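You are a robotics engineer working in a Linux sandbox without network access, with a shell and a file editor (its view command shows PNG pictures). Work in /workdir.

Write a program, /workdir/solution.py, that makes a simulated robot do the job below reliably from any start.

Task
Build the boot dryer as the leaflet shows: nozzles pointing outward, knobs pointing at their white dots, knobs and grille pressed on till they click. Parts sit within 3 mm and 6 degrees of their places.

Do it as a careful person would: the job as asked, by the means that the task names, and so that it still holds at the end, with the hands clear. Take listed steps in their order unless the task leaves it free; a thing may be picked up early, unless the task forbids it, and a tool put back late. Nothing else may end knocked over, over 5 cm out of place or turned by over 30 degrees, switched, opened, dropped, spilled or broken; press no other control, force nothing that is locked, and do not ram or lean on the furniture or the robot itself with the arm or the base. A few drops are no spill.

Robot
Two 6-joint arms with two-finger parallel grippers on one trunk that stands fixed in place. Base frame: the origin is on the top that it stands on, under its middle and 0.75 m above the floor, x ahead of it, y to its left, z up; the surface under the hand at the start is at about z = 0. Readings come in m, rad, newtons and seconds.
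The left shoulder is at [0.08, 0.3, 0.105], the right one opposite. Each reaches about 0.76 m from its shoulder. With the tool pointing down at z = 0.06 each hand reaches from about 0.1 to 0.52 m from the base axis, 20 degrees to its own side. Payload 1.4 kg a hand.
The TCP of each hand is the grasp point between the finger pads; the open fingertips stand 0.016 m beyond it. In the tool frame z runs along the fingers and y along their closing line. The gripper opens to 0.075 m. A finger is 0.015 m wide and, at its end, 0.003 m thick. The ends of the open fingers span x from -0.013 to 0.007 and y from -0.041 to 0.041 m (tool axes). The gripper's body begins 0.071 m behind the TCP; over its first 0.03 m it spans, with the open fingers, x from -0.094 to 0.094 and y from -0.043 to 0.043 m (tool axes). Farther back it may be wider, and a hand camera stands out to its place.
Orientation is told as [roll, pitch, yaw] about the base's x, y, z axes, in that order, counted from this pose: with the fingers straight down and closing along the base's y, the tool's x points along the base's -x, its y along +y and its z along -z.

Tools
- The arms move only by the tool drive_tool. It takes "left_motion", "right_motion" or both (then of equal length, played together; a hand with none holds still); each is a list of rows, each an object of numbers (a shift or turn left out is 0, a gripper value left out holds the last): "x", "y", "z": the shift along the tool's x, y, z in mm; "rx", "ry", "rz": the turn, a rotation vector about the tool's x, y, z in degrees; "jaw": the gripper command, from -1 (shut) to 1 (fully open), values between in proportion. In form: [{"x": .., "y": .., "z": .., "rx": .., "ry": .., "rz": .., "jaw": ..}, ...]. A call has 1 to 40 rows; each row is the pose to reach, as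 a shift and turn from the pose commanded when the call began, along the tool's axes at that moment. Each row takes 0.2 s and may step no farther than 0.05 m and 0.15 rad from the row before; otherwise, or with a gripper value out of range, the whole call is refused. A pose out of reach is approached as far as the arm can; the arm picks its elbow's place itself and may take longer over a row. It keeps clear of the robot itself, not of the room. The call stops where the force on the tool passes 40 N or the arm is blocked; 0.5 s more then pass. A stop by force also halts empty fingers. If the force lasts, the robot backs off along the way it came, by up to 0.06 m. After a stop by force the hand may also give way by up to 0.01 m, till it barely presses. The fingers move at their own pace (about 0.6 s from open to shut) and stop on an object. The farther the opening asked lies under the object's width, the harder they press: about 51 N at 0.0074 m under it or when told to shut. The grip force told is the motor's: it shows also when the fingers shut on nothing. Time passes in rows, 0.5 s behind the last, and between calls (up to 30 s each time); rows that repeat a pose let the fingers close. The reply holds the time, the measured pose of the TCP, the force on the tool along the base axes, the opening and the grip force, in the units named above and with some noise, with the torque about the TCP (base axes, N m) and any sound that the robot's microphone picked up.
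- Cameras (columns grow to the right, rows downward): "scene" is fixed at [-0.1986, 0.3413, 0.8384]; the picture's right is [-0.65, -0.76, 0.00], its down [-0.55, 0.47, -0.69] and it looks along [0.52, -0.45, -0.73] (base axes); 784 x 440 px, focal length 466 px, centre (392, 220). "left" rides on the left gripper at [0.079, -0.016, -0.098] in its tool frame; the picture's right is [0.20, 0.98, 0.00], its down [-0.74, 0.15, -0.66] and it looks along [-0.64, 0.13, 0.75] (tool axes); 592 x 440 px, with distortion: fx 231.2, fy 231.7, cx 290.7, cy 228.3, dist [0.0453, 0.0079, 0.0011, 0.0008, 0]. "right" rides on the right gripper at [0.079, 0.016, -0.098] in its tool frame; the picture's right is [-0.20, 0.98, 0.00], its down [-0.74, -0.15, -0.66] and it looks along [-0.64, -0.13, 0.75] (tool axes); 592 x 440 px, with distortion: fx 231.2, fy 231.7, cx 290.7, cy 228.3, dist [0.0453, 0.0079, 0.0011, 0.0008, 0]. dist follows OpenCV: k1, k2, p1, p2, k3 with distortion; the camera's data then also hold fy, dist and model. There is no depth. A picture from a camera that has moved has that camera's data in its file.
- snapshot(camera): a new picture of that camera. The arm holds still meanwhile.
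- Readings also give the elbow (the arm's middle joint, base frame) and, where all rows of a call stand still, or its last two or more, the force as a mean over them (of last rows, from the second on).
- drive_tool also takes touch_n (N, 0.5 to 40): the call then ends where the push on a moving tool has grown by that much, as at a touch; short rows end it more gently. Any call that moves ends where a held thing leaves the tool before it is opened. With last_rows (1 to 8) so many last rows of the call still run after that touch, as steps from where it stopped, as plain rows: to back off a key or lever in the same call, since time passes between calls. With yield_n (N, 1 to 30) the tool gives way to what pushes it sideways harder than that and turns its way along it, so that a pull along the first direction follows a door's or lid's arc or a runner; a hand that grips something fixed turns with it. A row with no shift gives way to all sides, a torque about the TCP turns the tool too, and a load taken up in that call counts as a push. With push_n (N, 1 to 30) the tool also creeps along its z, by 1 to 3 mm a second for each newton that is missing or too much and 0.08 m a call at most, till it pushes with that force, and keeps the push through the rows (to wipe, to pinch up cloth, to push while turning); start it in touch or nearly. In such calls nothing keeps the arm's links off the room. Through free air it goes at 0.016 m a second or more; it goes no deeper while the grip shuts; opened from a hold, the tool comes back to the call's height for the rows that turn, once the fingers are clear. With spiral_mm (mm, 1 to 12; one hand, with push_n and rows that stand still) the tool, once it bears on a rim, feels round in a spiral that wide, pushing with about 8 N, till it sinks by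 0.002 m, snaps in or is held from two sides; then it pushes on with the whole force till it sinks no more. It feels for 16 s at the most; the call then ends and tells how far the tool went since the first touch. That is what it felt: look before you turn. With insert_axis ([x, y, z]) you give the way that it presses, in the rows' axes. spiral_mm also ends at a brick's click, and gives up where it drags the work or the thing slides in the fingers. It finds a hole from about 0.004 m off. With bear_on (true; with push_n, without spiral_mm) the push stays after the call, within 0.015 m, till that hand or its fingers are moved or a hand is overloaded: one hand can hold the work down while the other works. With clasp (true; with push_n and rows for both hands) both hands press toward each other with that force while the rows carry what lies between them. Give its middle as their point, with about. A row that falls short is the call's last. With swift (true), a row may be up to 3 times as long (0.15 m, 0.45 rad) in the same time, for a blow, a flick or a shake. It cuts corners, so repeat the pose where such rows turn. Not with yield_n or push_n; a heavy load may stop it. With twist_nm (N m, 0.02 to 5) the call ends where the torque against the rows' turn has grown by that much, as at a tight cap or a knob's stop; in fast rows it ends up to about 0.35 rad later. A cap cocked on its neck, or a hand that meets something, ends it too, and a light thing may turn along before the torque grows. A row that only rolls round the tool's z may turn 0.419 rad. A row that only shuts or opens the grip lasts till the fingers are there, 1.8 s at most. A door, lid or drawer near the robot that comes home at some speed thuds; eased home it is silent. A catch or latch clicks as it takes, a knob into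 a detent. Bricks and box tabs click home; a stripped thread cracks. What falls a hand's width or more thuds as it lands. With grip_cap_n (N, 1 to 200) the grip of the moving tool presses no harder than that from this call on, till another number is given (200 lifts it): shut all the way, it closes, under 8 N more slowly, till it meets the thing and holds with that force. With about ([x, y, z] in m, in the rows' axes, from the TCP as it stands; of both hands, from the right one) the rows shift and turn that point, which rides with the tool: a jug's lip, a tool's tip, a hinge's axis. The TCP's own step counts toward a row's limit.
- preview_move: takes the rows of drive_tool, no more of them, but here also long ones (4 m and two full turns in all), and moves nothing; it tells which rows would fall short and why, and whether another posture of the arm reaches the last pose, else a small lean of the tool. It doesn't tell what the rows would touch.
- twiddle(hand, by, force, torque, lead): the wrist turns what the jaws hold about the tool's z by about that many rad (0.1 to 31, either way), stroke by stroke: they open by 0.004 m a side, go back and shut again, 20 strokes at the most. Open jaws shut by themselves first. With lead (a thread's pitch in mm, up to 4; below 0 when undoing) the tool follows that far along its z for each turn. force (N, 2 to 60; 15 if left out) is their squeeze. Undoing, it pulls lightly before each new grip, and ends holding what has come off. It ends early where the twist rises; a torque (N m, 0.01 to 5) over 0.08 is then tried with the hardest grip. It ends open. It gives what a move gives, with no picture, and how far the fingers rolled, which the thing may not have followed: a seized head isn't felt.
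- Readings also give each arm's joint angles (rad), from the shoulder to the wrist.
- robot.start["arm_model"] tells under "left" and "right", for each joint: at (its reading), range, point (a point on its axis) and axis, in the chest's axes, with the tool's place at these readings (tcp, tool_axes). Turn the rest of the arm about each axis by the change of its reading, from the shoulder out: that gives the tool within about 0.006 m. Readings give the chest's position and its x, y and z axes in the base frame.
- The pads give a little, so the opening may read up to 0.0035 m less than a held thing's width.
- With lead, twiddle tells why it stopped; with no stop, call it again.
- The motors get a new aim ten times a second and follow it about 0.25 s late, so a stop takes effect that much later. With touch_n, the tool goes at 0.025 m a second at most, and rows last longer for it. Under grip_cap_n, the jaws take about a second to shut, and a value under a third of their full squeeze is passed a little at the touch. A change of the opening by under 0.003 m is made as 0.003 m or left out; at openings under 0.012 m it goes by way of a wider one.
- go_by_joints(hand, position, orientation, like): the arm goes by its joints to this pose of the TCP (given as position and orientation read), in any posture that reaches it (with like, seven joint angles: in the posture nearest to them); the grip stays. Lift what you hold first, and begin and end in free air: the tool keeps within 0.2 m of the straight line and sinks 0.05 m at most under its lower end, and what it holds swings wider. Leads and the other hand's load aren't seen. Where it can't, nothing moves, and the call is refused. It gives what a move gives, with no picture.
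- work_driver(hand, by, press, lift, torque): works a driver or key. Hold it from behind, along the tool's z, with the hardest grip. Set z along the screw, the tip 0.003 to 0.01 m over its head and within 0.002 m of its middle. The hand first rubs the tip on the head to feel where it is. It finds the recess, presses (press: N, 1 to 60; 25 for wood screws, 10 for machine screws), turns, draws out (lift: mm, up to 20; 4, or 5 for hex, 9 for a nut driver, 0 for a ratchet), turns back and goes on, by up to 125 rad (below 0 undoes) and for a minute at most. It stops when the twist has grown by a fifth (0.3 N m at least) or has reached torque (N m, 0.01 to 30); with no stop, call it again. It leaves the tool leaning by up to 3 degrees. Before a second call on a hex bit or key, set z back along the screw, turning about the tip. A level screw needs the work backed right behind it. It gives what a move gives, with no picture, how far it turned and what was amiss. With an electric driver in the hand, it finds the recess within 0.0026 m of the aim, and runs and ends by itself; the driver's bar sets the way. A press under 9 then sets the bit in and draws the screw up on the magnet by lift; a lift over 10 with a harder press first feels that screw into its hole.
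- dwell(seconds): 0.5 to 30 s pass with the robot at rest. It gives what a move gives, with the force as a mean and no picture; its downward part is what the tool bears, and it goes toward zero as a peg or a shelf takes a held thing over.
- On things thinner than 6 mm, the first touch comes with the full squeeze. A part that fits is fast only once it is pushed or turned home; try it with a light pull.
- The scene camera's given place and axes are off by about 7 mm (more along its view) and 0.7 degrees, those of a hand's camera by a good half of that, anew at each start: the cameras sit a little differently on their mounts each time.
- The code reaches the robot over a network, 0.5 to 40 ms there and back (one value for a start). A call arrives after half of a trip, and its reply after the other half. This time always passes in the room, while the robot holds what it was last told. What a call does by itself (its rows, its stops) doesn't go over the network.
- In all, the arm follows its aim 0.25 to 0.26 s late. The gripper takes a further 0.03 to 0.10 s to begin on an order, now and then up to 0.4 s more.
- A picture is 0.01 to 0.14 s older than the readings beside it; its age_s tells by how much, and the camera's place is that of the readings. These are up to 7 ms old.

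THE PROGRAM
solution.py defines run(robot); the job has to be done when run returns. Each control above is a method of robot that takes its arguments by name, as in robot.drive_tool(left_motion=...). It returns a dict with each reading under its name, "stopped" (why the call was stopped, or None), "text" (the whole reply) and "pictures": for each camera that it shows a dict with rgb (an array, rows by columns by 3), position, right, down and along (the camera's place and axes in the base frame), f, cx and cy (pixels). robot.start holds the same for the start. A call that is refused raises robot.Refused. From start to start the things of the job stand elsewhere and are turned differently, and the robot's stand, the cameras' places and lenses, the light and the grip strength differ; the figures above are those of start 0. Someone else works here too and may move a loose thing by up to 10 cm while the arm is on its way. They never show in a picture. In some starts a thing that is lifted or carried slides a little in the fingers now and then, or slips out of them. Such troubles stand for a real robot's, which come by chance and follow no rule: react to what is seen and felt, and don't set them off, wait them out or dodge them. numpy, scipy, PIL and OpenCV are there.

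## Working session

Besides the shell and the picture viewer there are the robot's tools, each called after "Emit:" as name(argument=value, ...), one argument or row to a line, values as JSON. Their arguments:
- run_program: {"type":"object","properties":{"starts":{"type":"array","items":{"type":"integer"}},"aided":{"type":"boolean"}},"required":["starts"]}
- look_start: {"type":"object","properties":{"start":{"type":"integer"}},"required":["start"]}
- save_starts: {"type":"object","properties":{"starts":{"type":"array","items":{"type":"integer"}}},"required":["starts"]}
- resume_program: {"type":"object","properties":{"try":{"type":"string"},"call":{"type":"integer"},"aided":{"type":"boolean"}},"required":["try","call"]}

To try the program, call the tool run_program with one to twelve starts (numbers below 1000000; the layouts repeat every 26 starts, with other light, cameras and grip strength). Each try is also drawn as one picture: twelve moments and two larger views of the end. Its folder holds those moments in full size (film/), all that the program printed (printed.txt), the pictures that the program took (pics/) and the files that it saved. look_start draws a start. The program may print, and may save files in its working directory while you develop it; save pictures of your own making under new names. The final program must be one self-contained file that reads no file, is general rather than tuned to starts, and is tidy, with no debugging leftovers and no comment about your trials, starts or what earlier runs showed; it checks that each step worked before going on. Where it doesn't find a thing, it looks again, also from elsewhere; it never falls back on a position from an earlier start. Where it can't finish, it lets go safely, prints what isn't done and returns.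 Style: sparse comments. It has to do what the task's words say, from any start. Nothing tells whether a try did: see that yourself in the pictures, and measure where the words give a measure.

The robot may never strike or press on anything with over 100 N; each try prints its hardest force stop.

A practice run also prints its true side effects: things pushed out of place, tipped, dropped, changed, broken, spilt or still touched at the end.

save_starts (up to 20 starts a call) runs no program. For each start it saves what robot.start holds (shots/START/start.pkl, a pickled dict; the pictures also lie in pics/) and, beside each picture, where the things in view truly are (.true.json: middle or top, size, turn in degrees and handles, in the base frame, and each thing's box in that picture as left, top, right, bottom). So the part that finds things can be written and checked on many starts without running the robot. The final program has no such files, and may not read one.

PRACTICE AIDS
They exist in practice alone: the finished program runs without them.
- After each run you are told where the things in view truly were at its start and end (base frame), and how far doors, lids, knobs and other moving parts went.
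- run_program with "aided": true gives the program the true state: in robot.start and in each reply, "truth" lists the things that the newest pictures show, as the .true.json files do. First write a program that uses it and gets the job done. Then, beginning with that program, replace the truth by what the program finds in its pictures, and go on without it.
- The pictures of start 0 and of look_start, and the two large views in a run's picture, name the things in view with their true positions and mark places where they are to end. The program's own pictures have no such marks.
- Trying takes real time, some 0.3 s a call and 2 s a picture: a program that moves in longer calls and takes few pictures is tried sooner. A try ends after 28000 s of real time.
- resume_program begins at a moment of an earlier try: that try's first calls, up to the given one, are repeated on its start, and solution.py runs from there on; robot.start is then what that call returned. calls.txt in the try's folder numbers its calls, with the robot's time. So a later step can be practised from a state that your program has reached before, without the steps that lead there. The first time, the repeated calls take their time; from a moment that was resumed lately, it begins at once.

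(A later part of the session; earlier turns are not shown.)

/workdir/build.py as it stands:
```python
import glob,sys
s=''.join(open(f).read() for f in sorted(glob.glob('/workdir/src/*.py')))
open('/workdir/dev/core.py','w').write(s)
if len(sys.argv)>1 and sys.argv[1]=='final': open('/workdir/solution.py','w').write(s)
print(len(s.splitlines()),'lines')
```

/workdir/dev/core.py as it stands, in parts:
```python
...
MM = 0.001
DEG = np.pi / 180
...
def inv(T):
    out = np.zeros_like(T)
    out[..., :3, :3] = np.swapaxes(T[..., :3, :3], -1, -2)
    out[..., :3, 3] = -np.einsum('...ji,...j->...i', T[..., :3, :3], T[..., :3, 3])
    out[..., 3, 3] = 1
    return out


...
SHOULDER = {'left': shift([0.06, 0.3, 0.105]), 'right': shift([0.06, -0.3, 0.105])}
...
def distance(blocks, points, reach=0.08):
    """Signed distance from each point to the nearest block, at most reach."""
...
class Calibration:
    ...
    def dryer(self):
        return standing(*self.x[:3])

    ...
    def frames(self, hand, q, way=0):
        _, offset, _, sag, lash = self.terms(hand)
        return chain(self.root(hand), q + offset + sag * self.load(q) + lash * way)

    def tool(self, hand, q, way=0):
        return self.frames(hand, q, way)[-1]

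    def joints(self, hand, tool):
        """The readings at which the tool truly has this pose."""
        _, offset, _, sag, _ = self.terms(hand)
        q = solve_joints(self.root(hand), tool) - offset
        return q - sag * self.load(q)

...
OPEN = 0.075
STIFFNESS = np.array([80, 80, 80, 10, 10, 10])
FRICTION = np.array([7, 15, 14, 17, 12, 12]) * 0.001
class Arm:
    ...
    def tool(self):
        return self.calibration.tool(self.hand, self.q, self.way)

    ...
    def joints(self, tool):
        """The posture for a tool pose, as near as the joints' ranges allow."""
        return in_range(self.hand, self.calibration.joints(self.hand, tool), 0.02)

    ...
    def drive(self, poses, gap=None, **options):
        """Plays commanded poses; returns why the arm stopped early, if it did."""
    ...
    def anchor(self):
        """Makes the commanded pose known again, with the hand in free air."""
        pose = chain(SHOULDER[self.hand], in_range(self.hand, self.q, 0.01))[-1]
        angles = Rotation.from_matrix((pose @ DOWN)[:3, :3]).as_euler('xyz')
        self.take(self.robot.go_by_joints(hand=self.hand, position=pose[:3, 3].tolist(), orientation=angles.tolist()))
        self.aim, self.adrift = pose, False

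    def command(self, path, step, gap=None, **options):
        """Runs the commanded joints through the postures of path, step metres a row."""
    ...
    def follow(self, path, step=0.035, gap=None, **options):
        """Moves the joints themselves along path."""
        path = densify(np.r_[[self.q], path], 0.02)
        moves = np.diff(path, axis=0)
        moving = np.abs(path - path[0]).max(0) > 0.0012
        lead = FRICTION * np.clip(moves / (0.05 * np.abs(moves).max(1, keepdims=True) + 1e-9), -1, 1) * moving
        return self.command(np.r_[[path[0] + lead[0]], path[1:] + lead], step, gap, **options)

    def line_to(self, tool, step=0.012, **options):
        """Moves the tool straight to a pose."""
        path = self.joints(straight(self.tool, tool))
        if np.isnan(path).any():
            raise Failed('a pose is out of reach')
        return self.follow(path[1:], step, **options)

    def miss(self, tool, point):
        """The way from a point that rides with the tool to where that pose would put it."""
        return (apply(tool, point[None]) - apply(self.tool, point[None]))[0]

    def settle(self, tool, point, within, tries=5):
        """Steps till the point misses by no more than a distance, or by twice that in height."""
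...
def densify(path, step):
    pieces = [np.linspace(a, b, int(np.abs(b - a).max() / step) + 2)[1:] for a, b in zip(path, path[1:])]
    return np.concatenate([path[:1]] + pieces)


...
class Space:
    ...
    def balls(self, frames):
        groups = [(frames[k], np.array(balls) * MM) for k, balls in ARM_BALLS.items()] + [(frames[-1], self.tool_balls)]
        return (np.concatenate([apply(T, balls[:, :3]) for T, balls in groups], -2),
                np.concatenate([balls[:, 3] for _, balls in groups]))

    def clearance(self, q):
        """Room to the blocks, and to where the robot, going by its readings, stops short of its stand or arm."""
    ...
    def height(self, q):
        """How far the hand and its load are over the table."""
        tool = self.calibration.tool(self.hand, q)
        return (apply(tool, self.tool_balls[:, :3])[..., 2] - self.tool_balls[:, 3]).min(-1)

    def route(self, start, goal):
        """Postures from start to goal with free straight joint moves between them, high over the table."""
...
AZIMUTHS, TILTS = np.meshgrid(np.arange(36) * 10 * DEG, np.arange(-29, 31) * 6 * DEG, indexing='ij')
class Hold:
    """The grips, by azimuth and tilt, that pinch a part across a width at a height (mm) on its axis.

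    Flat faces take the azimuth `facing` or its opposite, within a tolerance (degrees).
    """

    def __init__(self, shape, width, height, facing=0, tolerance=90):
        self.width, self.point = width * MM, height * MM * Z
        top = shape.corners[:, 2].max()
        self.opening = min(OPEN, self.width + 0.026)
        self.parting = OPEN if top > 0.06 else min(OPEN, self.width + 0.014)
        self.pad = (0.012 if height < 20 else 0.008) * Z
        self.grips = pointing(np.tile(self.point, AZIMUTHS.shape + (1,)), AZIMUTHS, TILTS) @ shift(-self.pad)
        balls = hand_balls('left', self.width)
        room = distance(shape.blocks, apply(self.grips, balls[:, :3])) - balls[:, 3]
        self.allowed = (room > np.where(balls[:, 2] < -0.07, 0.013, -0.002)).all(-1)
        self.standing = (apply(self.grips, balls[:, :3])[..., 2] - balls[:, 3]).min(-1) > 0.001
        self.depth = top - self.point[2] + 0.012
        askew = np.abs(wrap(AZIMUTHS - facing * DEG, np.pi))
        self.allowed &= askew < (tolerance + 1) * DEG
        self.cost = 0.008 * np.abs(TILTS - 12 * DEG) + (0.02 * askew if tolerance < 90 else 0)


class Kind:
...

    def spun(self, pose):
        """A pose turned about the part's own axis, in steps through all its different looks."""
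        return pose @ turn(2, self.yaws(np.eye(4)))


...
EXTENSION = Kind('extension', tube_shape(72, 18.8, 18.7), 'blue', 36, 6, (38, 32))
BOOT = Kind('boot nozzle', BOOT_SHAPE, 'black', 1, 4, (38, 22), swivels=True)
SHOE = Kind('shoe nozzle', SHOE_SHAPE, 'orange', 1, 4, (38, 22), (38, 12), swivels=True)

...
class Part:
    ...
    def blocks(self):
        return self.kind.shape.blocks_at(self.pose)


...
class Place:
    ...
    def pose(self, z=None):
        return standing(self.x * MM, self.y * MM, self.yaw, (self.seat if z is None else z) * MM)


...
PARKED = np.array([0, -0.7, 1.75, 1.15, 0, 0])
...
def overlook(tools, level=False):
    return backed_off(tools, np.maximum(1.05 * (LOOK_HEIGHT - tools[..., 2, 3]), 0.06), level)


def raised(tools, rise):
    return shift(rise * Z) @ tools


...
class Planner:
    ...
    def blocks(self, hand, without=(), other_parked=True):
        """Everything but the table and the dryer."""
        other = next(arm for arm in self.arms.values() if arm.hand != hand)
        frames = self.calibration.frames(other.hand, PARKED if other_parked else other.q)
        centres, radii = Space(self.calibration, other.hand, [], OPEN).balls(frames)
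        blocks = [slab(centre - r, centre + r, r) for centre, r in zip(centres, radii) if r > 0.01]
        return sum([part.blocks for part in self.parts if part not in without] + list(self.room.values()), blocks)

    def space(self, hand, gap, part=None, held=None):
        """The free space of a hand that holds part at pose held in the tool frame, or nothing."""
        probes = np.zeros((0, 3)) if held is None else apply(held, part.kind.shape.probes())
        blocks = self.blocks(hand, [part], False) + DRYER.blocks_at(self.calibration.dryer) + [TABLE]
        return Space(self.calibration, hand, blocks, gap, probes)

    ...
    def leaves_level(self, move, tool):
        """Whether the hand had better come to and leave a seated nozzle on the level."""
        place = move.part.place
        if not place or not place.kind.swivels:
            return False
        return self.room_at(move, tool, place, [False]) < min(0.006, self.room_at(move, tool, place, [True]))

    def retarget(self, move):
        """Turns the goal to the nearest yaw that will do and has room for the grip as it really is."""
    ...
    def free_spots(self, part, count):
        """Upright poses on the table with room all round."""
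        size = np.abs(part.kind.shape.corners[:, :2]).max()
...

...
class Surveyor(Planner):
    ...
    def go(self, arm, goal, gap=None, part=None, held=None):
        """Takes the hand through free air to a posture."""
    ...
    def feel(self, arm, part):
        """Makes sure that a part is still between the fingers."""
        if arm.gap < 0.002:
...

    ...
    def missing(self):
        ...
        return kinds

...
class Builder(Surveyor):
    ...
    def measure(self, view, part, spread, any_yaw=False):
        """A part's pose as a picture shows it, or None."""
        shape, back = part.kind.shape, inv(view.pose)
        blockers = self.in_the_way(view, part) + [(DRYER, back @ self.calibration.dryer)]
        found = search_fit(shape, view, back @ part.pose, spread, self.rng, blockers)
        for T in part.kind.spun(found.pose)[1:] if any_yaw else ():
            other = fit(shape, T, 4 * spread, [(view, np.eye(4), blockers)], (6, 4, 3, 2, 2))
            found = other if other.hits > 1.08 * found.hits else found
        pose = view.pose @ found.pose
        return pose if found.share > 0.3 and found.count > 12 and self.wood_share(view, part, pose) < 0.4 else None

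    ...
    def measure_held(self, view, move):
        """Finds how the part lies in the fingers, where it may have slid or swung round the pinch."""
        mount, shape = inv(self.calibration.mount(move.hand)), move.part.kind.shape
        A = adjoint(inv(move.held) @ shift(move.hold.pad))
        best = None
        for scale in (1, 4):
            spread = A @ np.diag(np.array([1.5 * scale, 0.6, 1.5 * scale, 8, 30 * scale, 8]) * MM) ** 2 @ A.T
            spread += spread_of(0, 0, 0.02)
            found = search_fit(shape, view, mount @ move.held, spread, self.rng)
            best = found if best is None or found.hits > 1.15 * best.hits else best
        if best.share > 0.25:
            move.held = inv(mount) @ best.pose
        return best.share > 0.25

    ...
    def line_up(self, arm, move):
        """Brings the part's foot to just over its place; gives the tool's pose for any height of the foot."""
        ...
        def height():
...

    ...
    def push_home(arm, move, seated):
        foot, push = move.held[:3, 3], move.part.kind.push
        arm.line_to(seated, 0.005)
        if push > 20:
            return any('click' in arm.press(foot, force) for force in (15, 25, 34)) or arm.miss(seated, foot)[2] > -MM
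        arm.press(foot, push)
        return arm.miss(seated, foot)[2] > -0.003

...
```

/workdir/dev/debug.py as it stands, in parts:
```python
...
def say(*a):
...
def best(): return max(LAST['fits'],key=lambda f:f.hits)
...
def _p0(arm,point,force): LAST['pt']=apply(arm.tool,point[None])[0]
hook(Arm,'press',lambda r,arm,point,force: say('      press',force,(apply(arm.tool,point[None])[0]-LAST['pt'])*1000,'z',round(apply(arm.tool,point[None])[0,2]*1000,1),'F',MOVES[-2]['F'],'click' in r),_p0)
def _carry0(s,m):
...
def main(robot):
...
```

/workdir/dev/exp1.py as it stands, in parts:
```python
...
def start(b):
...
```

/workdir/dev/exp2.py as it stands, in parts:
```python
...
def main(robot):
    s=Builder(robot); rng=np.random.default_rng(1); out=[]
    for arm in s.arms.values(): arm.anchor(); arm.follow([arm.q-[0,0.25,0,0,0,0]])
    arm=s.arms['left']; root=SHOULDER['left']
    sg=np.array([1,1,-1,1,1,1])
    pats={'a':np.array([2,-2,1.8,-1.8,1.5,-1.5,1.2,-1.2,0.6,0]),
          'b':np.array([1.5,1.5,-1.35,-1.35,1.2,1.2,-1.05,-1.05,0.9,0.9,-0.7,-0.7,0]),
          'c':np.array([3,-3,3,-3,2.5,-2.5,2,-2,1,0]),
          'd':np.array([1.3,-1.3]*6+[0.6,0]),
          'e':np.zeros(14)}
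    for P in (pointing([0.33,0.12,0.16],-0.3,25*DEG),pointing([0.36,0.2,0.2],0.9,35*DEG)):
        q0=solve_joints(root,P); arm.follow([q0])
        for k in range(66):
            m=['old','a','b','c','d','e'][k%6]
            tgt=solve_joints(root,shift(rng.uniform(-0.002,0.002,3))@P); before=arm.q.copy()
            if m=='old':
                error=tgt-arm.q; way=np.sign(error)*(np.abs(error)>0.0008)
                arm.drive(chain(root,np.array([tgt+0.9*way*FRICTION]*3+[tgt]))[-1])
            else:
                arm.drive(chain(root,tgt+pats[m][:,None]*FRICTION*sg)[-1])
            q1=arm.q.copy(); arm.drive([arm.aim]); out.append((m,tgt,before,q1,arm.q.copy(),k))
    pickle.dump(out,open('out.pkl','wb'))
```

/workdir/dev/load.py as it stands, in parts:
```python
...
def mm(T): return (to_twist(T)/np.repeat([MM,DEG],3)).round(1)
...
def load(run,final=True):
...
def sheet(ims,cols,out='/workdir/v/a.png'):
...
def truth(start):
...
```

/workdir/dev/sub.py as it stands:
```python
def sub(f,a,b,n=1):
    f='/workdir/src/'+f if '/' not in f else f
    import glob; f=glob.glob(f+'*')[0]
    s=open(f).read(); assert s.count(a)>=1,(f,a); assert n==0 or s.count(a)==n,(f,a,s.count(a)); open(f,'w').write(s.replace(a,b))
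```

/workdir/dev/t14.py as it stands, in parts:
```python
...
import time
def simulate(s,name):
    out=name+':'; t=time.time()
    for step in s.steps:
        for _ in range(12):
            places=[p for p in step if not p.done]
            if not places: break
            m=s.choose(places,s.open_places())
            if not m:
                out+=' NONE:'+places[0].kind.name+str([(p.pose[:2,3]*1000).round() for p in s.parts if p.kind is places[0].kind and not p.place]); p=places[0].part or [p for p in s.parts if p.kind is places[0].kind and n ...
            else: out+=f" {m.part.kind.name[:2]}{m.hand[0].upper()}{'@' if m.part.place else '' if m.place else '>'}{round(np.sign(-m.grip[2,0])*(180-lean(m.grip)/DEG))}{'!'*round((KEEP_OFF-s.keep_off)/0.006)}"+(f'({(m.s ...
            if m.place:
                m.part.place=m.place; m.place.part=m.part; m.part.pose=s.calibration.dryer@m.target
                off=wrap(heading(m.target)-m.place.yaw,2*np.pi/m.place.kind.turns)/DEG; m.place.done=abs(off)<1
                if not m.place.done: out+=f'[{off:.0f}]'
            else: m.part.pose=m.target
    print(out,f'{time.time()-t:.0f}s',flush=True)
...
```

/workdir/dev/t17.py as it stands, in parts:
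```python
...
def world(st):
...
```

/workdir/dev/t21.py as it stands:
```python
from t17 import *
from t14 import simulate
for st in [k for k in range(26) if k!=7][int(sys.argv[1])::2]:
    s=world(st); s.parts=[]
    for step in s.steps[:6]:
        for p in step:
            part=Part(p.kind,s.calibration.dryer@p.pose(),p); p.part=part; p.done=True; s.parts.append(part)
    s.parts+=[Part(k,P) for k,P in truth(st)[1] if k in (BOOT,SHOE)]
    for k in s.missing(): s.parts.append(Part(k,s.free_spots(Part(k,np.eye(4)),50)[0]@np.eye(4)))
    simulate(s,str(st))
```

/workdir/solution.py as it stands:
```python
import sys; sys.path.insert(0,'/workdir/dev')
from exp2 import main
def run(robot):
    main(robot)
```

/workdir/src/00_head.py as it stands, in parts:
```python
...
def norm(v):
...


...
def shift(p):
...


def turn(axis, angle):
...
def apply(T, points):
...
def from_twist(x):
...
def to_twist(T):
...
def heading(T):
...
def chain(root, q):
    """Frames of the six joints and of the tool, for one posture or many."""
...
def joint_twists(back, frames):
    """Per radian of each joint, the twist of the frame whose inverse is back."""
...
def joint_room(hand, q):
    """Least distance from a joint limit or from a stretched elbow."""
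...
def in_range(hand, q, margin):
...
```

Emit:
run_program(
  starts=[1,3],
)

```text
start 1: the program crashed; ended at 243 s after 145 calls; force stops 0; side effects: none; picture: runs/017_start1/film.png
truly, at the start (base frame, m): boot dryer base middle [0.334, -0.008, 0.042], turned -90.0 degrees; cedar scent block middle [0.075, -0.157, 0.023], turned -24.0 degrees; drip cup middle [0.163, 0.492, 0.007], turned -160.0 degrees; long air tube middle [0.205, 0.376, 0.048], turned 133.0 degrees; shoe nozzle middle [0.401, 0.206, 0.04], turned -50.0 degrees; drip cup middle [0.52, -0.288, 0.007], turned 162.0 degrees; long air tube middle [0.115, -0.4, 0.048], turned 87.0 degrees; shoe nozzle middle [0.333, -0.247, 0.04], turned 6.0 degrees; drip cup middle [0.026, 0.157, 0.007], turned 143.0 degrees; long air tube middle [0.53, 0.368, 0.048], turned -32.0 degrees; short extension tube middle [0.362, 0.404, 0.036], turned -73.0 degrees; boot nozzle middle [0.444, 0.342, 0.048], turned 144.0 degrees; drip cup middle [0.404, -0.522, 0.007], turned -23.0 degrees; long air tube middle [0.458, -0.37, 0.048], turned -91.0 degrees; short extension tube middle [0.38, -0.344, 0.036], turned 168.0 degrees; boot nozzle middle [0.314, -0.377, 0.048], turned -93.0 degrees
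truly, at the end (base frame, m): boot dryer base middle [0.334, -0.008, 0.042], turned -90.0 degrees; cedar scent block middle [0.075, -0.157, 0.023], turned -24.0 degrees; drip cup middle [0.163, 0.492, 0.007], turned -160.0 degrees; long air tube middle [0.205, 0.376, 0.048], turned 133.0 degrees; shoe nozzle middle [0.401, 0.206, 0.04], turned -50.0 degrees; drip cup middle [0.52, -0.288, 0.007], turned 162.0 degrees; shoe nozzle middle [0.333, -0.247, 0.04], turned 6.0 degrees; drip cup middle [0.026, 0.157, 0.007], turned 143.0 degrees; long air tube middle [0.53, 0.368, 0.048], turned -32.0 degrees; short extension tube middle [0.362, 0.404, 0.036], turned -73.0 degrees; boot nozzle middle [0.444, 0.342, 0.048], turned 144.0 degrees; drip cup middle [0.404, -0.522, 0.007], turned -23.0 degrees; long air tube middle [0.458, -0.37, 0.048], turned -91.0 degrees; short extension tube middle [0.38, -0.344, 0.036], turned 168.0 degrees; boot nozzle middle [0.314, -0.377, 0.048], turned -93.0 degrees; dryer intake grille middle [0.244, 0.196, 0.011], turned -91.0 degrees
Traceback (most recent call last):
  File "solution.py", line 4, in run
    main(robot)
    ~~~~^^^^^^^
  File "/workdir/dev/exp2.py", line 23, in main
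    arm.drive(chain(root,tgt+pats[m][:,None]*FRICTION*sg)[-1])
    ~~~~~~~~~^^^^^^^^^^^^^^^^^^^^^^^^^^^^^^^^^^^^^^^^^^^^^^^^^
  File "/workdir/dev/core.py", line 848, in drive
    self.take(self.robot.drive_tool(**self.rows(part, gap), **options))
              ~~~~~~~~~~~~~~~~~~~~~^^^^^^^^^^^^^^^^^^^^^^^^^^^^^^^^^^^
Refused: row 2 steps farther than a row can; nothing moved

start 3: the program crashed; ended at 243 s after 145 calls; force stops 0; side effects: none; picture: runs/017_start3/film.png
truly, at the start (base frame, m): boot dryer base middle [0.314, 0.008, 0.042], turned -87.0 degrees; cedar scent block middle [0.31, -0.208, 0.023], turned -169.0 degrees; drip cup middle [0.217, 0.286, 0.007], turned 22.0 degrees; long air tube middle [0.06, 0.101, 0.048], turned 37.0 degrees; shoe nozzle middle [0.401, 0.267, 0.04], turned 15.0 degrees; drip cup middle [0.375, -0.391, 0.007], turned 166.0 degrees; long air tube middle [0.502, -0.278, 0.048], turned -167.0 degrees; shoe nozzle middle [0.438, -0.234, 0.04], turned 94.0 degrees; drip cup middle [0.37, 0.464, 0.007], turned 115.0 degrees; long air tube middle [0.505, 0.249, 0.048], turned 57.0 degrees; short extension tube middle [0.244, 0.377, 0.036], turned -96.0 degrees; boot nozzle middle [0.365, 0.361, 0.048], turned -74.0 degrees; drip cup middle [0.091, 0.003, 0.007], turned -93.0 degrees; long air tube middle [0.268, -0.355, 0.048], turned 75.0 degrees; short extension tube middle [0.367, -0.493, 0.036], turned 48.0 degrees; boot nozzle middle [0.473, -0.354, 0.048], turned 69.0 degrees
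truly, at the end (base frame, m): boot dryer base middle [0.314, 0.008, 0.042], turned -87.0 degrees; cedar scent block middle [0.31, -0.208, 0.023], turned -169.0 degrees; drip cup middle [0.217, 0.286, 0.007], turned 22.0 degrees; long air tube middle [0.06, 0.101, 0.048], turned 37.0 degrees; shoe nozzle middle [0.401, 0.267, 0.04], turned 15.0 degrees; drip cup middle [0.375, -0.391, 0.007], turned 166.0 degrees; long air tube middle [0.502, -0.278, 0.048], turned -167.0 degrees; shoe nozzle middle [0.438, -0.234, 0.04], turned 94.0 degrees; drip cup middle [0.37, 0.464, 0.007], turned 115.0 degrees; long air tube middle [0.505, 0.249, 0.048], turned 57.0 degrees; short extension tube middle [0.244, 0.377, 0.036], turned -96.0 degrees; boot nozzle middle [0.365, 0.361, 0.048], turned -74.0 degrees; drip cup middle [0.091, 0.003, 0.007], turned -93.0 degrees; long air tube middle [0.268, -0.355, 0.048], turned 75.0 degrees; short extension tube middle [0.367, -0.493, 0.036], turned 48.0 degrees; boot nozzle middle [0.473, -0.354, 0.048], turned 69.0 degrees
Traceback (most recent call last):
  File "solution.py", line 4, in run
    main(robot)
    ~~~~^^^^^^^
  File "/workdir/dev/exp2.py", line 23, in main
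    arm.drive(chain(root,tgt+pats[m][:,None]*FRICTION*sg)[-1])
    ~~~~~~~~~^^^^^^^^^^^^^^^^^^^^^^^^^^^^^^^^^^^^^^^^^^^^^^^^^
  File "/workdir/dev/core.py", line 848, in drive
    self.take(self.robot.drive_tool(**self.rows(part, gap), **options))
              ~~~~~~~~~~~~~~~~~~~~~^^^^^^^^^^^^^^^^^^^^^^^^^^^^^^^^^^^
Refused: row 2 steps farther than a row can; nothing moved
```

```bash
cd /workdir/dev; sed -i "s/'c':np.array(\[3,-3,3,-3,2.5,-2.5,2,-2,1,0\])/'c':np.array([1,-1]*4+[0.5,0])/; s/'a':np.array(\[2,-2,1.8/'a':np.array([1.8,-1.8,1.8/" exp2.py; grep -n "'c'\|'a'" exp2.py
```

```text
9:    pats={'a':np.array([1.8,-1.8,1.8,-1.8,1.5,-1.5,1.2,-1.2,0.6,0]),
11:          'c':np.array([1,-1]*4+[0.5,0]),
17:            m=['old','a','b','c','d','e'][k%6]
```

Emit:
run_program(
  starts=[1],
)

```text
start 1: the program ran to its end; ended at 457 s after 270 calls; force stops 0; side effects: none; picture: runs/018_start1/film.png
truly, at the start (base frame, m): boot dryer base middle [0.334, -0.008, 0.042], turned -90.0 degrees; cedar scent block middle [0.075, -0.157, 0.023], turned -24.0 degrees; drip cup middle [0.163, 0.492, 0.007], turned -160.0 degrees; long air tube middle [0.205, 0.376, 0.048], turned 133.0 degrees; shoe nozzle middle [0.401, 0.206, 0.04], turned -50.0 degrees; drip cup middle [0.52, -0.288, 0.007], turned 162.0 degrees; long air tube middle [0.115, -0.4, 0.048], turned 87.0 degrees; shoe nozzle middle [0.333, -0.247, 0.04], turned 6.0 degrees; drip cup middle [0.026, 0.157, 0.007], turned 143.0 degrees; long air tube middle [0.53, 0.368, 0.048], turned -32.0 degrees; short extension tube middle [0.362, 0.404, 0.036], turned -73.0 degrees; boot nozzle middle [0.444, 0.342, 0.048], turned 144.0 degrees; drip cup middle [0.404, -0.522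, 0.007], turned -23.0 degrees; long air tube middle [0.458, -0.37, 0.048], turned -91.0 degrees; short extension tube middle [0.38, -0.344, 0.036], turned 168.0 degrees; boot nozzle middle [0.314, -0.377, 0.048], turned -93.0 degrees
truly, at the end (base frame, m): boot dryer base middle [0.334, -0.008, 0.042], turned -90.0 degrees; cedar scent block middle [0.075, -0.157, 0.023], turned -24.0 degrees; drip cup middle [0.163, 0.492, 0.007], turned -160.0 degrees; long air tube middle [0.205, 0.376, 0.048], turned 133.0 degrees; shoe nozzle middle [0.401, 0.206, 0.04], turned -50.0 degrees; drip cup middle [0.52, -0.288, 0.007], turned 162.0 degrees; shoe nozzle middle [0.333, -0.247, 0.04], turned 6.0 degrees; drip cup middle [0.026, 0.157, 0.007], turned 143.0 degrees; long air tube middle [0.53, 0.368, 0.048], turned -32.0 degrees; short extension tube middle [0.362, 0.404, 0.036], turned -73.0 degrees; boot nozzle middle [0.444, 0.342, 0.048], turned 144.0 degrees; drip cup middle [0.404, -0.522, 0.007], turned -23.0 degrees; long air tube middle [0.458, -0.37, 0.048], turned -91.0 degrees; short extension tube middle [0.38, -0.344, 0.036], turned 168.0 degrees; boot nozzle middle [0.314, -0.377, 0.048], turned -93.0 degrees; dryer intake grille middle [0.244, 0.196, 0.011], turned -91.0 degrees
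```

```bash
cd /workdir/dev; cat > t31.py <<'EOF'
from load import *
o=pickle.load(open(f'/workdir/runs/{sys.argv[1]}/out.pkl','rb')); root=SHOULDER['left']
for half in (o[:len(o)//2],o[len(o)//2:]):
  for m in dict.fromkeys(x[0] for x in half):
    R=[x for x in half if x[0]==m]; tgt,b,q1,q2=(np.array([x[k] for x in R]) for k in (1,2,3,4))
    P=lambda q: chain(root,q)[-1][:,:3,3]*1000
    print(f'{m:4} joint mean',(q1-tgt).mean(0)*1000,'sd',(q1-tgt).std(0)*1000,'tcp mean',(P(q1)-P(tgt)).mean(0),'sd',(P(q1)-P(tgt)).std(0),'drift',np.abs(P(q2)-P(q1)).mean(0))
  print()
EOF
python3 t31.py 018_start1
```

```text
old  joint mean [ 1.2  1.9  3.5 -0.5  1.1 -0.4] sd [1.1 1.9 3.9 2.4 1.2 1.9] tcp mean [-0.3  0.4 -1.6] sd [0.7 0.5 0.9] drift [0. 0. 0.]
a    joint mean [1.9 2.5 3.9 0.1 2.4 1.2] sd [1.6 3.7 3.6 1.8 1.6 1.9] tcp mean [-0.5  0.6 -2. ] sd [0.8 0.5 0.7] drift [0. 0. 0.]
b    joint mean [ 1.5  1.7  3.1 -0.7  2.7  0.5] sd [1.  2.3 3.2 1.6 1.  1.9] tcp mean [-0.3  0.3 -1.5] sd [0.6 0.5 0.6] drift [0.1 0.1 0. ]
c    joint mean [ 2.3  4.7  0.7 -0.1  3.3  1. ] sd [2.6 3.9 5.5 4.  2.2 2.7] tcp mean [ 0.2  0.1 -1.7] sd [0.7 0.8 1. ] drift [0. 0. 0.]
d    joint mean [ 2.3  3.7  1.4 -0.3  2.9  1.4] sd [1.6 4.3 4.2 2.6 1.2 1.2] tcp mean [ 0.1  0.3 -1.6] sd [0.6 0.5 1. ] drift [0. 0. 0.]
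e    joint mean [ 2.8  1.3  4.  -1.1  3.3  2.6] sd [1.8 4.6 9.  5.7 1.2 2.9] tcp mean [-0.2  0.7 -1.6] sd [1.1 0.8 1.6] drift [0. 0. 0.]

old  joint mean [ 1.3  1.2  3.4 -1.9  3.2  1.9] sd [1.4 3.4 4.1 4.  1.1 2.4] tcp mean [-0.2 -0.  -1.4] sd [1.1 0.8 0.7] drift [0.  0.1 0. ]
a    joint mean [ 1.3  2.5  3.3 -1.7  3.7  0.8] sd [1.7 3.4 3.  1.8 1.  1.8] tcp mean [-0.1 -0.2 -1.8] sd [0.7 0.5 0.7] drift [0. 0. 0.]
b    joint mean [ 0.2  2.5  3.4 -2.2  3.9  0.4] sd [1.5 2.  2.  2.7 1.3 2.8] tcp mean [-0.1 -0.6 -1.8] sd [0.6 0.7 0.4] drift [0. 0. 0.]
c    joint mean [ 2.1 -1.1  6.1 -1.7  4.2  1.5] sd [0.9 6.8 5.8 3.4 1.1 1.8] tcp mean [-0.8  0.4 -1.5] sd [1.1 0.5 1.2] drift [0. 0. 0.]
d    joint mean [ 2.3  2.   3.4 -2.   4.3  1.9] sd [1.5 4.1 2.2 3.5 1.2 2.2] tcp mean [-0.1  0.1 -1.7] sd [0.6 0.4 1. ] drift [0. 0. 0.]
e    joint mean [ 0.2 -0.4  5.7 -0.8  3.6 -2. ] sd [2.3 5.6 8.7 6.7 1.3 3.4] tcp mean [-0.9 -0.1 -1.6] sd [0.7 1.  1.9] drift [0. 0. 0.]
```

```bash
cd /workdir/dev; python3 - <<'EOF'
from sub import sub
# holds with an off-axis point
sub('60','''    """The grips, by azimuth and tilt, that pinch a part across a width at a height (mm) on its axis.

    Flat faces take the azimuth `facing` or its opposite, within a tolerance (degrees).
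    """

    def __init__(self, shape, width, height, facing=0, tolerance=90):
        self.width, self.point = width * MM, height * MM * Z''','''    """The grips, by azimuth and tilt, that pinch a part across a width at a point (mm) in its x-z plane.

    Flat faces take the azimuth `facing` or its opposite, within a tolerance (degrees).
    """

    def __init__(self, shape, width, height, facing=0, tolerance=90, x=0):
        self.width, self.point = width * MM, np.array([x, 0, height]) * MM''')
sub('60',"(38, 22), swivels=True)\nSHOE","(37.5, 20), (36, 40, 0, 40, 2), (35.5, 52, 0, 20, 6.5), swivels=True)\nSHOE")
sub('60',"(38, 22), (38, 12), swivels","(37.5, 22), (37.5, 12), (36, 38, 0, 30, 2), swivels")
sub('60','''    def spun(self, pose):''','''    def like(self, old, new):
        """A new pose, with the old one's turn about the part's axis where that doesn't show."""
        return new @ turn(2, -heading(inv(old) @ new)) if self.turns == 36 else new

    def spun(self, pose):''')
sub('90',"        pose = view.pose @ found.pose\n        return pose if","        pose = part.kind.like(part.pose, view.pose @ found.pose)\n        return pose if")
sub('90',"move.held = inv(mount) @ best.pose","move.held = move.part.kind.like(move.held, inv(mount) @ best.pose)")
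sub('90',"'click' in arm.press","'snap' in arm.press")
sub('/workdir/dev/debug.py',"'click' in r","'snap' in r")
EOF
python3 ../build.py; python3 - <<'EOF'
from load import *
for K in (BOOT,SHOE):
  for H in K.holds: print(K.name,H.point*1000,[f'{az*10}:'+','.join(str(int(round(t/DEG))) for t in TILTS[az][H.allowed[az]&(TILTS[az]>-1)&(TILTS[az]<1.7)][[0,-1]])+'/'+str((H.allowed[az]&(TILTS[az]>-1)&(TILTS[az]<1.7)).sum()) for az in range(0,19,2) if (H.allowed[az]&(TILTS[az]>-1)&(TILTS[az]<1.7)).any()])
  c,a,r,_=K.shape.sweeps; print((np.c_[c[:,[0,2]],r]*1000)[8::2].round(1).tolist())
EOF
```

```text
2126 lines
boot nozzle [ 0.  0. 20.] ['0:-54,96/15', '20:-54,96/11', '40:-54,96/9', '60:-54,96/10', '80:-54,96/8', '100:-54,96/9', '120:-54,96/10', '140:-54,96/10', '160:-54,96/13', '180:-54,96/16']
boot nozzle [ 2.  0. 40.] ['0:-54,96/26', '20:-54,96/11', '40:96,96/1', '140:-54,-36/4', '160:-54,6/11', '180:-54,96/26']
boot nozzle [ 6.5  0.  52. ] ['0:-54,96/26', '20:42,96/10', '160:-54,6/11', '180:-54,96/26']
[[0.3, 33.6, 18.4], [1.7, 39.6, 18.1], [3.6, 45.3, 18.0], [6.2, 50.8, 18.0], [9.5, 56.3, 17.8], [13.7, 61.9, 17.3], [19.0, 67.7, 16.5], [25.4, 73.9, 15.2], [33.2, 80.6, 13.2]]
shoe nozzle [ 0.  0. 22.] ['0:-54,96/26', '20:-54,96/12', '40:-54,96/8', '60:-54,96/6', '80:-54,96/6', '100:-54,96/6', '120:-54,96/6', '140:-54,96/9', '160:-54,96/12', '180:-54,96/26']
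shoe nozzle [ 0.  0. 12.] ['0:-54,96/22', '20:-54,96/15', '40:-54,96/10', '60:-54,96/10', '80:-54,96/9', '100:-54,96/9', '120:-54,96/10', '140:-54,96/11', '160:-54,96/14', '180:-54,96/22']
shoe nozzle [ 2.  0. 38.] ['0:-54,96/26', '20:42,96/10', '160:-54,6/11', '180:-54,96/26']
[[0.3, 33.1, 18.4], [1.6, 37.2, 18.1], [3.3, 41.2, 18.0], [5.5, 45.0, 18.0], [8.3, 48.7, 17.8], [11.9, 52.6, 17.3], [16.3, 56.7, 16.5], [21.8, 61.0, 15.2], [28.5, 65.8, 13.2]]
```

```bash
cd /workdir/dev; python3 - <<'EOF'
from sub import sub
sub('60',", (35.5, 52, 0, 20, 6.5)","")
sub('60',", (36, 38, 0, 30, 2)","")
sub('/workdir/dev/t14.py',"            if m.place:\n                m.part.place=m.place;","""            if m.hold is not None: out+=routes(s,m)
            if m.place:
                m.part.place=m.place;""")
sub('/workdir/dev/t14.py',"def simulate(","""def routes(s,m):
    arm=s.arms[m.hand]; tool=m.part.pose@m.grip; held=inv(m.grip); out=''
    end=(s.calibration.dryer@m.target if m.place else m.target)@m.grip
    legs=[('a',s.space(m.hand,OPEN),PARKED,arm.joints(overlook(tool,s.leaves_level(m,tool))))]
    if not m.part.place: legs.append(('b',s.space(m.hand,m.hold.width,m.part,held),arm.joints(raised(tool,0.04)),arm.joints(raised(end,(m.place.entry-m.place.seat+16)*MM if m.place else 0.04))))
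    for name,sp,a,b in legs:
        t=time.time()
        try: r=sp.route(a,b)
        except Failed: out+=f'<{name} FAIL>'; continue
        L=norm(np.diff(s.calibration.tool(m.hand,densify(np.r_[[a],r],0.05))[:,:3,3],axis=0)).sum()
        if time.time()-t>6 or L>1.3: out+=f'<{name} {time.time()-t:.0f}s {L:.1f}m>'
    return out
def simulate(""")
EOF
python3 ../build.py; (OMP_NUM_THREADS=1 python3 t21.py 0 > /tmp/t21_0.txt 2>&1 &) ; OMP_NUM_THREADS=1 python3 t21.py 1 > /tmp/t21_1.txt 2>&1; sleep 20; cat /tmp/t21_?.txt
```

```text
2126 lines
0: boR60(-1) boR48(2) shL>24 shR48 shR>18 shR24 19s
2: boL>-30 boL54 boL42 shL>-6 shL24 shR24 28s
4: boL>6 boL48 boR48(5) shR30 shL24 17s
6: boR48 boL42 shL48 shR24 11s
9: boR48[60] boR@60 shR>24 boL>-36<a FAIL><b FAIL> boR42 shR24[50] shL@78<a FAIL>[10] shL@72<a FAIL> shR18 86s
1: boL48 boR>6 boR48 shL30 shR30 10s
3: boR48 boL48 shR30 shL24 7s
5: boR>-18 boR60(3) boL>18 boL42 shR42 shL-12(5) 15s
8: boR42[20] boR@66 boL48(4) shR24[-60] shR@6[-10] shL@72 shR36 12s
10: boL54(4) boR48(6) shL>-24 shL42 shR18 16s
12: boR42[-40] boL@90 boR42 shR24[-40] shR@6 shR>24 shR24 22s
14: boL>-36 boL60(-6) boL54 shR30 shL24 9s
16: boL60(-1) boR>30 boR48 shR30(5) shL24 10s
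18: boR60(-1) boL60(-9) shR42 shL18 7s
20: boL>0 boR54 boL>36 boL54 shR48 shR18 18s
22: boL>42 boL60(-3) boR60(3) shR42 shR18 15s
24: boR>18 boL60(-2) boR42 shL42 shR18 11s
```

```bash
cd /workdir/dev; sleep 100; cat /tmp/t21_0.txt | tail -9; cat > t32.py <<'EOF'
from t17 import *
import t14
st=int(sys.argv[1])
old=t14.routes
def routes(s,m):
    r=old(s,m)
    if 'FAIL' in r:
        arm=s.arms[m.hand]; tool=m.part.pose@m.grip; sp=s.space(m.hand,OPEN); g=arm.joints(overlook(tool,s.leaves_level(m,tool)))
        print(r,m.part.kind.name,m.part.pose[:3,3]*1000,'level',s.leaves_level(m,tool),'q',g.round(2).tolist(),'tcp',s.calibration.tool(m.hand,g)[:3,3]*1000,'clear',sp.clearance(np.array([PARKED,g]))*1000,'h',sp.height(g)*1000,'room',joint_room(m.hand,g))
    return r
t14.routes=routes
s=world(st); s.parts=[]
for step in s.steps[:6]:
    for p in step:
        part=Part(p.kind,s.calibration.dryer@p.pose(),p); p.part=part; p.done=True; s.parts.append(part)
s.parts+=[Part(k,P) for k,P in truth(st)[1] if k in (BOOT,SHOE)]
print([(p.kind.name,p.pose[:2,3]*1000) for p in s.parts[-4:]],mm(s.calibration.dryer))
for k in s.missing(): s.parts.append(Part(k,s.free_spots(Part(k,np.eye(4)),50)[0]@np.eye(4)))
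t14.simulate(s,str(st))
EOF
python3 t32.py 9
```

```text
9: boR48[60] boR@60 shR>24 boL>-36<a FAIL><b FAIL> boR42 shR24[50] shL@78<a FAIL>[10] shL@72<a FAIL> shR18 86s
11: boL>-6 boL48 boR42 shL36 shR18 13s
13: boR36[-50] boL@90 boL60(3) shR30[-50] shL@78 shR30 11s
15: boL>0 boL36 boR>30 boR48 shL24 shR24 23s
17: boR48 boL>42 boR48 shR30 shL>6 shL42 14s
19: boL>36 boR60(1) boL42 shR48 shL30 9s
21: boL>-30 boL60(-2) boR>24 boR42 shL48 shR24 17s
23: boR30[60] boL@72 boL54 shL>-18 shL48 shR18 15s
25: boL54(4) boR42 shL>0 shL36 shR18 19s
[('extension', array([ 372.2, -296.2])), ('shoe nozzle', array([322.6, 120.3])), ('shoe nozzle', array([ 373.9, -578. ])), ('boot nozzle', array([405.2, 212.7]))] [ 304. -211.    0.    0.    0.    0.]
<a FAIL><b FAIL> boot nozzle [405.2 212.7   0. ] level False q [-0.73, 0.45, 1.49, 1.42, -0.59, 1.2] tcp [389.6 177.7 129.9] clear [13.3 10.4] h 115.52292175130661 room 0.11763617179237129
<a FAIL> shoe nozzle [ 236.  -296.2  138.8] level True q [-1.56, 0.48, 1.65, -0.24, -0.84, -0.24] tcp [ 181.  -250.1  159.3] clear [13.3 23.2] h 79.08591780223469 room 0.38399699362208023
<a FAIL> shoe nozzle [ 236.  -296.2  138.8] level False q [-1.39, 0.38, 1.55, -0.03, -0.32, -0.11] tcp [ 212.7 -255.8  203. ] clear [13.3  7.7] h 135.27330569066328 room 0.3503909629641637
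9: boR48[60] boR@60 shR>24 boL>-36<a FAIL><b FAIL> boR42 shR24[50] shL@78<a FAIL>[10] shL@72<a FAIL> shR18 77s
```

```bash
cd /workdir/dev; python3 - <<'EOF'
from sub import sub
sub('/workdir/dev/t32.py',"    return r\nt14","""        pickle.dump((sp,g),open(f'/tmp/fail{len(N)}.pkl','wb')); N.append(0)
    return r
N=[]
t14""")
EOF
python3 t32.py 9 >/dev/null; cat > t33.py <<'EOF'
from load import *
for k in (0,1):
    sp,g=pickle.load(open(f'/tmp/fail{k}.pkl','rb'))
    line=np.linspace(PARKED,g,16); print(sp.clearance(line)*1000); print(sp.height(line)*1000)
    for q in line[[0,4,8,12,15]]:
        c,r=sp.balls(sp.calibration.frames(sp.hand,q)); D=np.array([distance([b],c)-r for b in sp.blocks]); i,j=np.unravel_index(D.argmin(),D.shape)
        print('  ball',j,c[j]*1000,r[j],'block',i,sp.blocks[i][0][:3,3]*1000,sp.blocks[i][1]*1000,D.min()*1000)
EOF
python3 t33.py
```

```text
[ 13.3   7.    3.1  -4.9 -13.6 -20.8 -14.   -3.6 -11.8 -18.4 -21.5 -19.6 -13.7  -6.2   1.9  10.4]
[276.  274.  260.3 246.  232.2 219.  206.6 194.9 184.  173.4 163.  153.1 143.5 134.2 124.9 115.5]
  ball 59 [131.1 283.8 297. ] 0.021 block 81 [1050.  1152.5  135. ] [950.  847.5 135. ] 13.344063321079433
  ball 10 [324.7 330.3 258.4] 0.00199 block 81 [1050.  1152.5  135. ] [950.  847.5 135. ] -13.598351469039935
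  ball 0 [ 67.8 296.8 234.5] 0.045 block 81 [1050.  1152.5  135. ] [950.  847.5 135. ] -11.77662748152497
  ball 0 [100.1 273.7 232. ] 0.045 block 81 [1050.  1152.5  135. ] [950.  847.5 135. ] -13.747980594633628
  ball 0 [116.9 249.6 222.3] 0.045 block 81 [1050.  1152.5  135. ] [950.  847.5 135. ] 10.405609607697915
[13.3 19.4 25.8 26.  21.4 11.7  2.7 -5.1 -9.8 -9.8 -8.4 -1.9  4.4 25.1 17.  23.2]
[276.  275.7 273.3 269.  262.6 254.3 244.1 232.  218.1 202.5 185.4 166.7 146.6 125.2 102.6  79.1]
  ball 59 [131.1 283.8 297. ] 0.021 block 81 [1050.  1152.5  135. ] [950.  847.5 135. ] 13.344063321079433
  ball 0 [ 33.6 311.7 225.5] 0.045 block 81 [1050.  1152.5  135. ] [950.  847.5 135. ] 21.422125697136014
  ball 0 [ 67.2 292.  234.7] 0.045 block 81 [1050.  1152.5  135. ] [950.  847.5 135. ] -9.755911710377749
  ball 59 [ 204.  -104.3  167.6] 0.021 block 52 [ 236.  -125.8  147.8] [15.5 15.5  9.2] 4.377957021902291
  ball 7 [ 62.9 -81.1 260. ] 0.054 block 0 [  -3.7 -300.   204.4] [45. 45. 45.] 26.000000000000004
```

```bash
cd /workdir/dev; python3 - <<'EOF'
from t17 import *
ims=[]
for st in range(26):
    if st==7: continue
    s=world(st); print(st,(s.bounds[:,:2]*1000).round().tolist(),(s.calibration.x[:2]*1000).round(),'parts y',[round(f(p.pose[1,3] for p in s.parts)*1000) for f in (min,max)])
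    if st in (9,8,13,23): ims.append(cv2.resize(s.robot.start['pictures']['scene']['rgb'][...,::-1],None,fx=0.85,fy=0.85))
sheet(ims,2)
EOF
```

```text
0 [[-85.0, -785.0], [710.0, 370.0]] [ 357. -229.] parts y [-651, 218]
1 [[-75.0, -595.0], [725.0, 570.0]] [334.  -8.] parts y [-522, 492]
2 [[-100.0, -480.0], [705.0, 675.0]] [296.  50.] parts y [-398, 553]
3 [[-100.0, -590.0], [690.0, 580.0]] [314.   8.] parts y [-493, 464]
4 [[-75.0, -570.0], [720.0, 580.0]] [288.   3.] parts y [-452, 483]
5 [[-100.0, -490.0], [705.0, 695.0]] [304.  98.] parts y [-396, 541]
6 [[-80.0, -560.0], [720.0, 600.0]] [291.  -1.] parts y [-426, 470]
8 [[-95.0, -795.0], [700.0, 380.0]] [ 299. -206.] parts y [-662, 287]
9 [[-95.0, -815.0], [710.0, 275.0]] [ 304. -211.] parts y [-578, 213]
10 [[-85.0, -710.0], [705.0, 460.0]] [271. -92.] parts y [-544, 355]
11 [[-100.0, -640.0], [645.0, 520.0]] [258. -41.] parts y [-501, 340]
12 [[-90.0, -805.0], [715.0, 365.0]] [ 301. -188.] parts y [-650, 228]
13 [[-65.0, -810.0], [730.0, 375.0]] [ 290. -218.] parts y [-711, 232]
14 [[-100.0, -685.0], [705.0, 485.0]] [340. -91.] parts y [-600, 326]
15 [[-100.0, -590.0], [605.0, 560.0]] [246.  -7.] parts y [-468, 431]
16 [[-75.0, -665.0], [720.0, 490.0]] [341. -88.] parts y [-599, 385]
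17 [[-85.0, -820.0], [725.0, 360.0]] [ 287. -252.] parts y [-708, 254]
18 [[-85.0, -475.0], [710.0, 685.0]] [308.  89.] parts y [-379, 610]
19 [[-100.0, -460.0], [680.0, 685.0]] [299.  93.] parts y [-379, 566]
20 [[-95.0, -600.0], [704.0, 540.0]] [314. -82.] parts y [-548, 396]
21 [[-85.0, -680.0], [715.0, 490.0]] [ 285. -133.] parts y [-468, 385]
22 [[-90.0, -700.0], [730.0, 470.0]] [ 311. -104.] parts y [-513, 326]
23 [[-90.0, -695.0], [720.0, 470.0]] [ 320. -135.] parts y [-516, 376]
24 [[-100.0, -705.0], [695.0, 470.0]] [298. -86.] parts y [-525, 353]
25 [[-90.0, -645.0], [720.0, 530.0]] [284. -79.] parts y [-554, 404]
```

View /workdir/v/a.png

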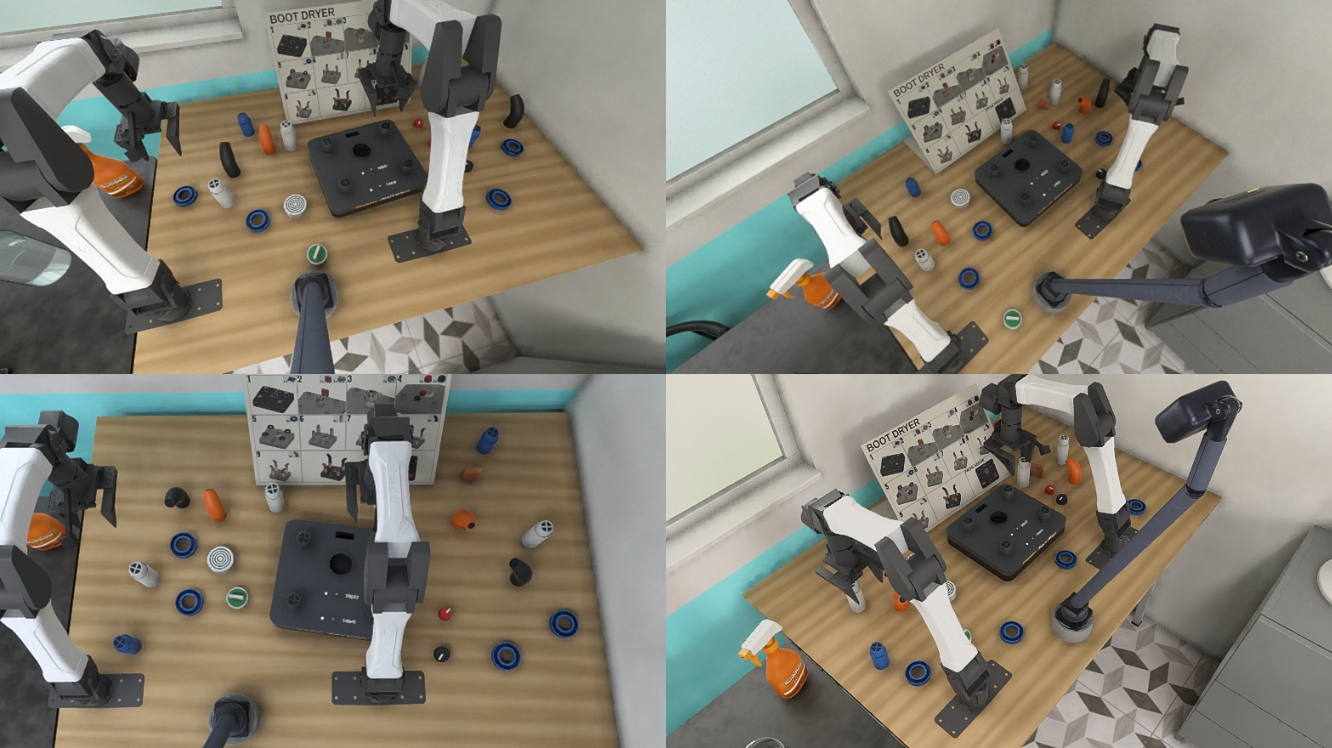

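```bash
cd /workdir/dev; python3 - <<'EOF'
from sub import sub
sub('70','''    return np.percentile(cells, [0.1, 99.9], 0)''','''    low, high = np.percentile(cells, [0.1, 99.9], 0)
    return np.array([low, np.maximum(high, SHOULDER['left'][:3, 3] * Y + 0.05 * Y)])''')
sub('40','''    def follow(self, path, step=0.035, gap=None, **options):
        """Moves the joints themselves along path."""''','''    def follow(self, path, step=0.035, gap=None, bias=0, **options):
        """Moves the joints themselves along path."""''')
sub('40',"np.r_[[path[0] + lead[0]], path[1:] + lead], step","np.r_[[path[0] + lead[0]], path[1:] + lead] + bias, step")
sub('40','''    def press(self, point, force):
        """Bears straight down with a point that rides with the tool, then lets up; tells what was heard."""
        *frames, tool = self.calibration.frames(self.hand, self.q)
        at = shift(apply(tool, point[None])[0])
        torque = -force * joint_twists(inv(at), frames)[2]
        lead = torque / STIFFNESS + FRICTION * np.clip(torque / 0.2 / STIFFNESS / FRICTION, -1, 1)
        self.command([self.q + lead], 0.006)
''','''    def bearing(self, point, force):
        """The lead of the joints that bears straight down with a point that rides with the tool."""
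        *frames, tool = self.calibration.frames(self.hand, self.q)
        at = shift(apply(tool, point[None])[0])
        return -force * joint_twists(inv(at), frames)[2] / STIFFNESS

    def press(self, point, force):
        """Bears down, then lets up; tells what was heard."""
        lead = self.bearing(point, force)
        self.command([self.q + lead + np.clip(5 * lead, -FRICTION, FRICTION)], 0.006)
''')
EOF
python3 ../build.py
cat > exp3.py <<'EOF'
import sys; sys.path.insert(0,'/workdir/dev')
from debug import *
import debug
DATA=[]
def wobble(arm,move,tool,theta,force):
    foot=move.held[:3,3]; place=move.place
    P=shift(apply(arm.tool,foot[None])[0]); base=tool(place.entry-1)
    C=shift(apply(base,foot[None])[0])
    phi=np.linspace(0,2.5*np.pi,21); amp=theta*np.minimum(1,np.minimum(phi,phi[::-1])/(np.pi/4))
    poses=np.array([C@from_twist(np.r_[0,0,0,a*np.cos(p),a*np.sin(p),0])@inv(C)@base for a,p in zip(amp,phi)])
    path=arm.joints(poses)
    arm.follow(path[1:],0.006,bias=arm.bearing(foot,force))
def dither(arm,move,tool,force,rng):
    q=arm.joints(tool(move.place.entry))+arm.bearing(move.held[:3,3],force)
    rows=np.repeat(rng.choice([-1.6,1.6],(8,6)),2,0)*FRICTION
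    arm.drive(chain(SHOULDER[arm.hand],in_range(arm.hand,np.r_[q+rows,[q]],0.004))[-1])
def put_on(self,arm,move):
    place,part=move.place,move.part; rng=np.random.default_rng(0); foot=None
    self.retarget(move)
    seated=self.calibration.dryer@move.target@inv(move.held)
    self.go(arm,arm.joints(raised(seated,(place.entry-place.seat+16)*MM)),None,part,move.held)
    for block in range(6):
        tool=self.line_up(arm,move); foot=move.held[:3,3]; R=self.calibration.dryer[:3,:3]
        def state(): 
            m=-arm.miss(tool(place.entry),foot)@R*1000; return np.r_[m,to_twist(inv(tool(place.entry)@move.held)@arm.tool@move.held)[3:]/DEG]
        for k in range(6):
            o=shift(R@np.r_[rng.normal(0,0.0011,2),0]); t=lambda h: o@tool(h)
            arm.settle(t(place.entry+2.5),foot,0.0007,2)
            arm.line_to(t(place.entry-7),0.003); a=state(); v='-'; b=c=a
            if a[2]>-3.5:
                arm.press(foot,8); b=c=state()
                if b[2]>-3.5:
                    v=['press','wob3','wob5','dither'][sum(x[1]!='-' for x in DATA if x[0]==part.kind.name)%4]
                    if v=='press': arm.press(foot,18)
                    elif v=='dither': dither(arm,move,tool,5,rng); arm.press(foot,8)
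                    else: wobble(arm,move,tool,int(v[3])*DEG,4); arm.press(foot,8)
                    c=state()
            DATA.append((part.kind.name,v,block,a,b,c)); say('TRIAL',part.kind.name,v,a,b[:3],c)
            self.feel(arm,part)
            arm.line_to(raised(arm.tool,(3.5-state()[2])*MM),0.006)
            if arm.adrift: arm.anchor()
        arm.line_to(tool(place.entry+10))
    pickle.dump(DATA,open('data.pkl','wb'))
    old(self,arm,move)
old=Builder.put_on; Builder.put_on=put_on
init=Builder.__init__
def _i(s,r): init(s,r); s.steps=s.steps[:1]
Builder.__init__=_i
EOF
cat > ../solution.py <<'EOF'
import sys; sys.path.insert(0,'/workdir/dev')
from exp3 import main
def run(robot):
    main(robot)
EOF
```

```text
2130 lines
```

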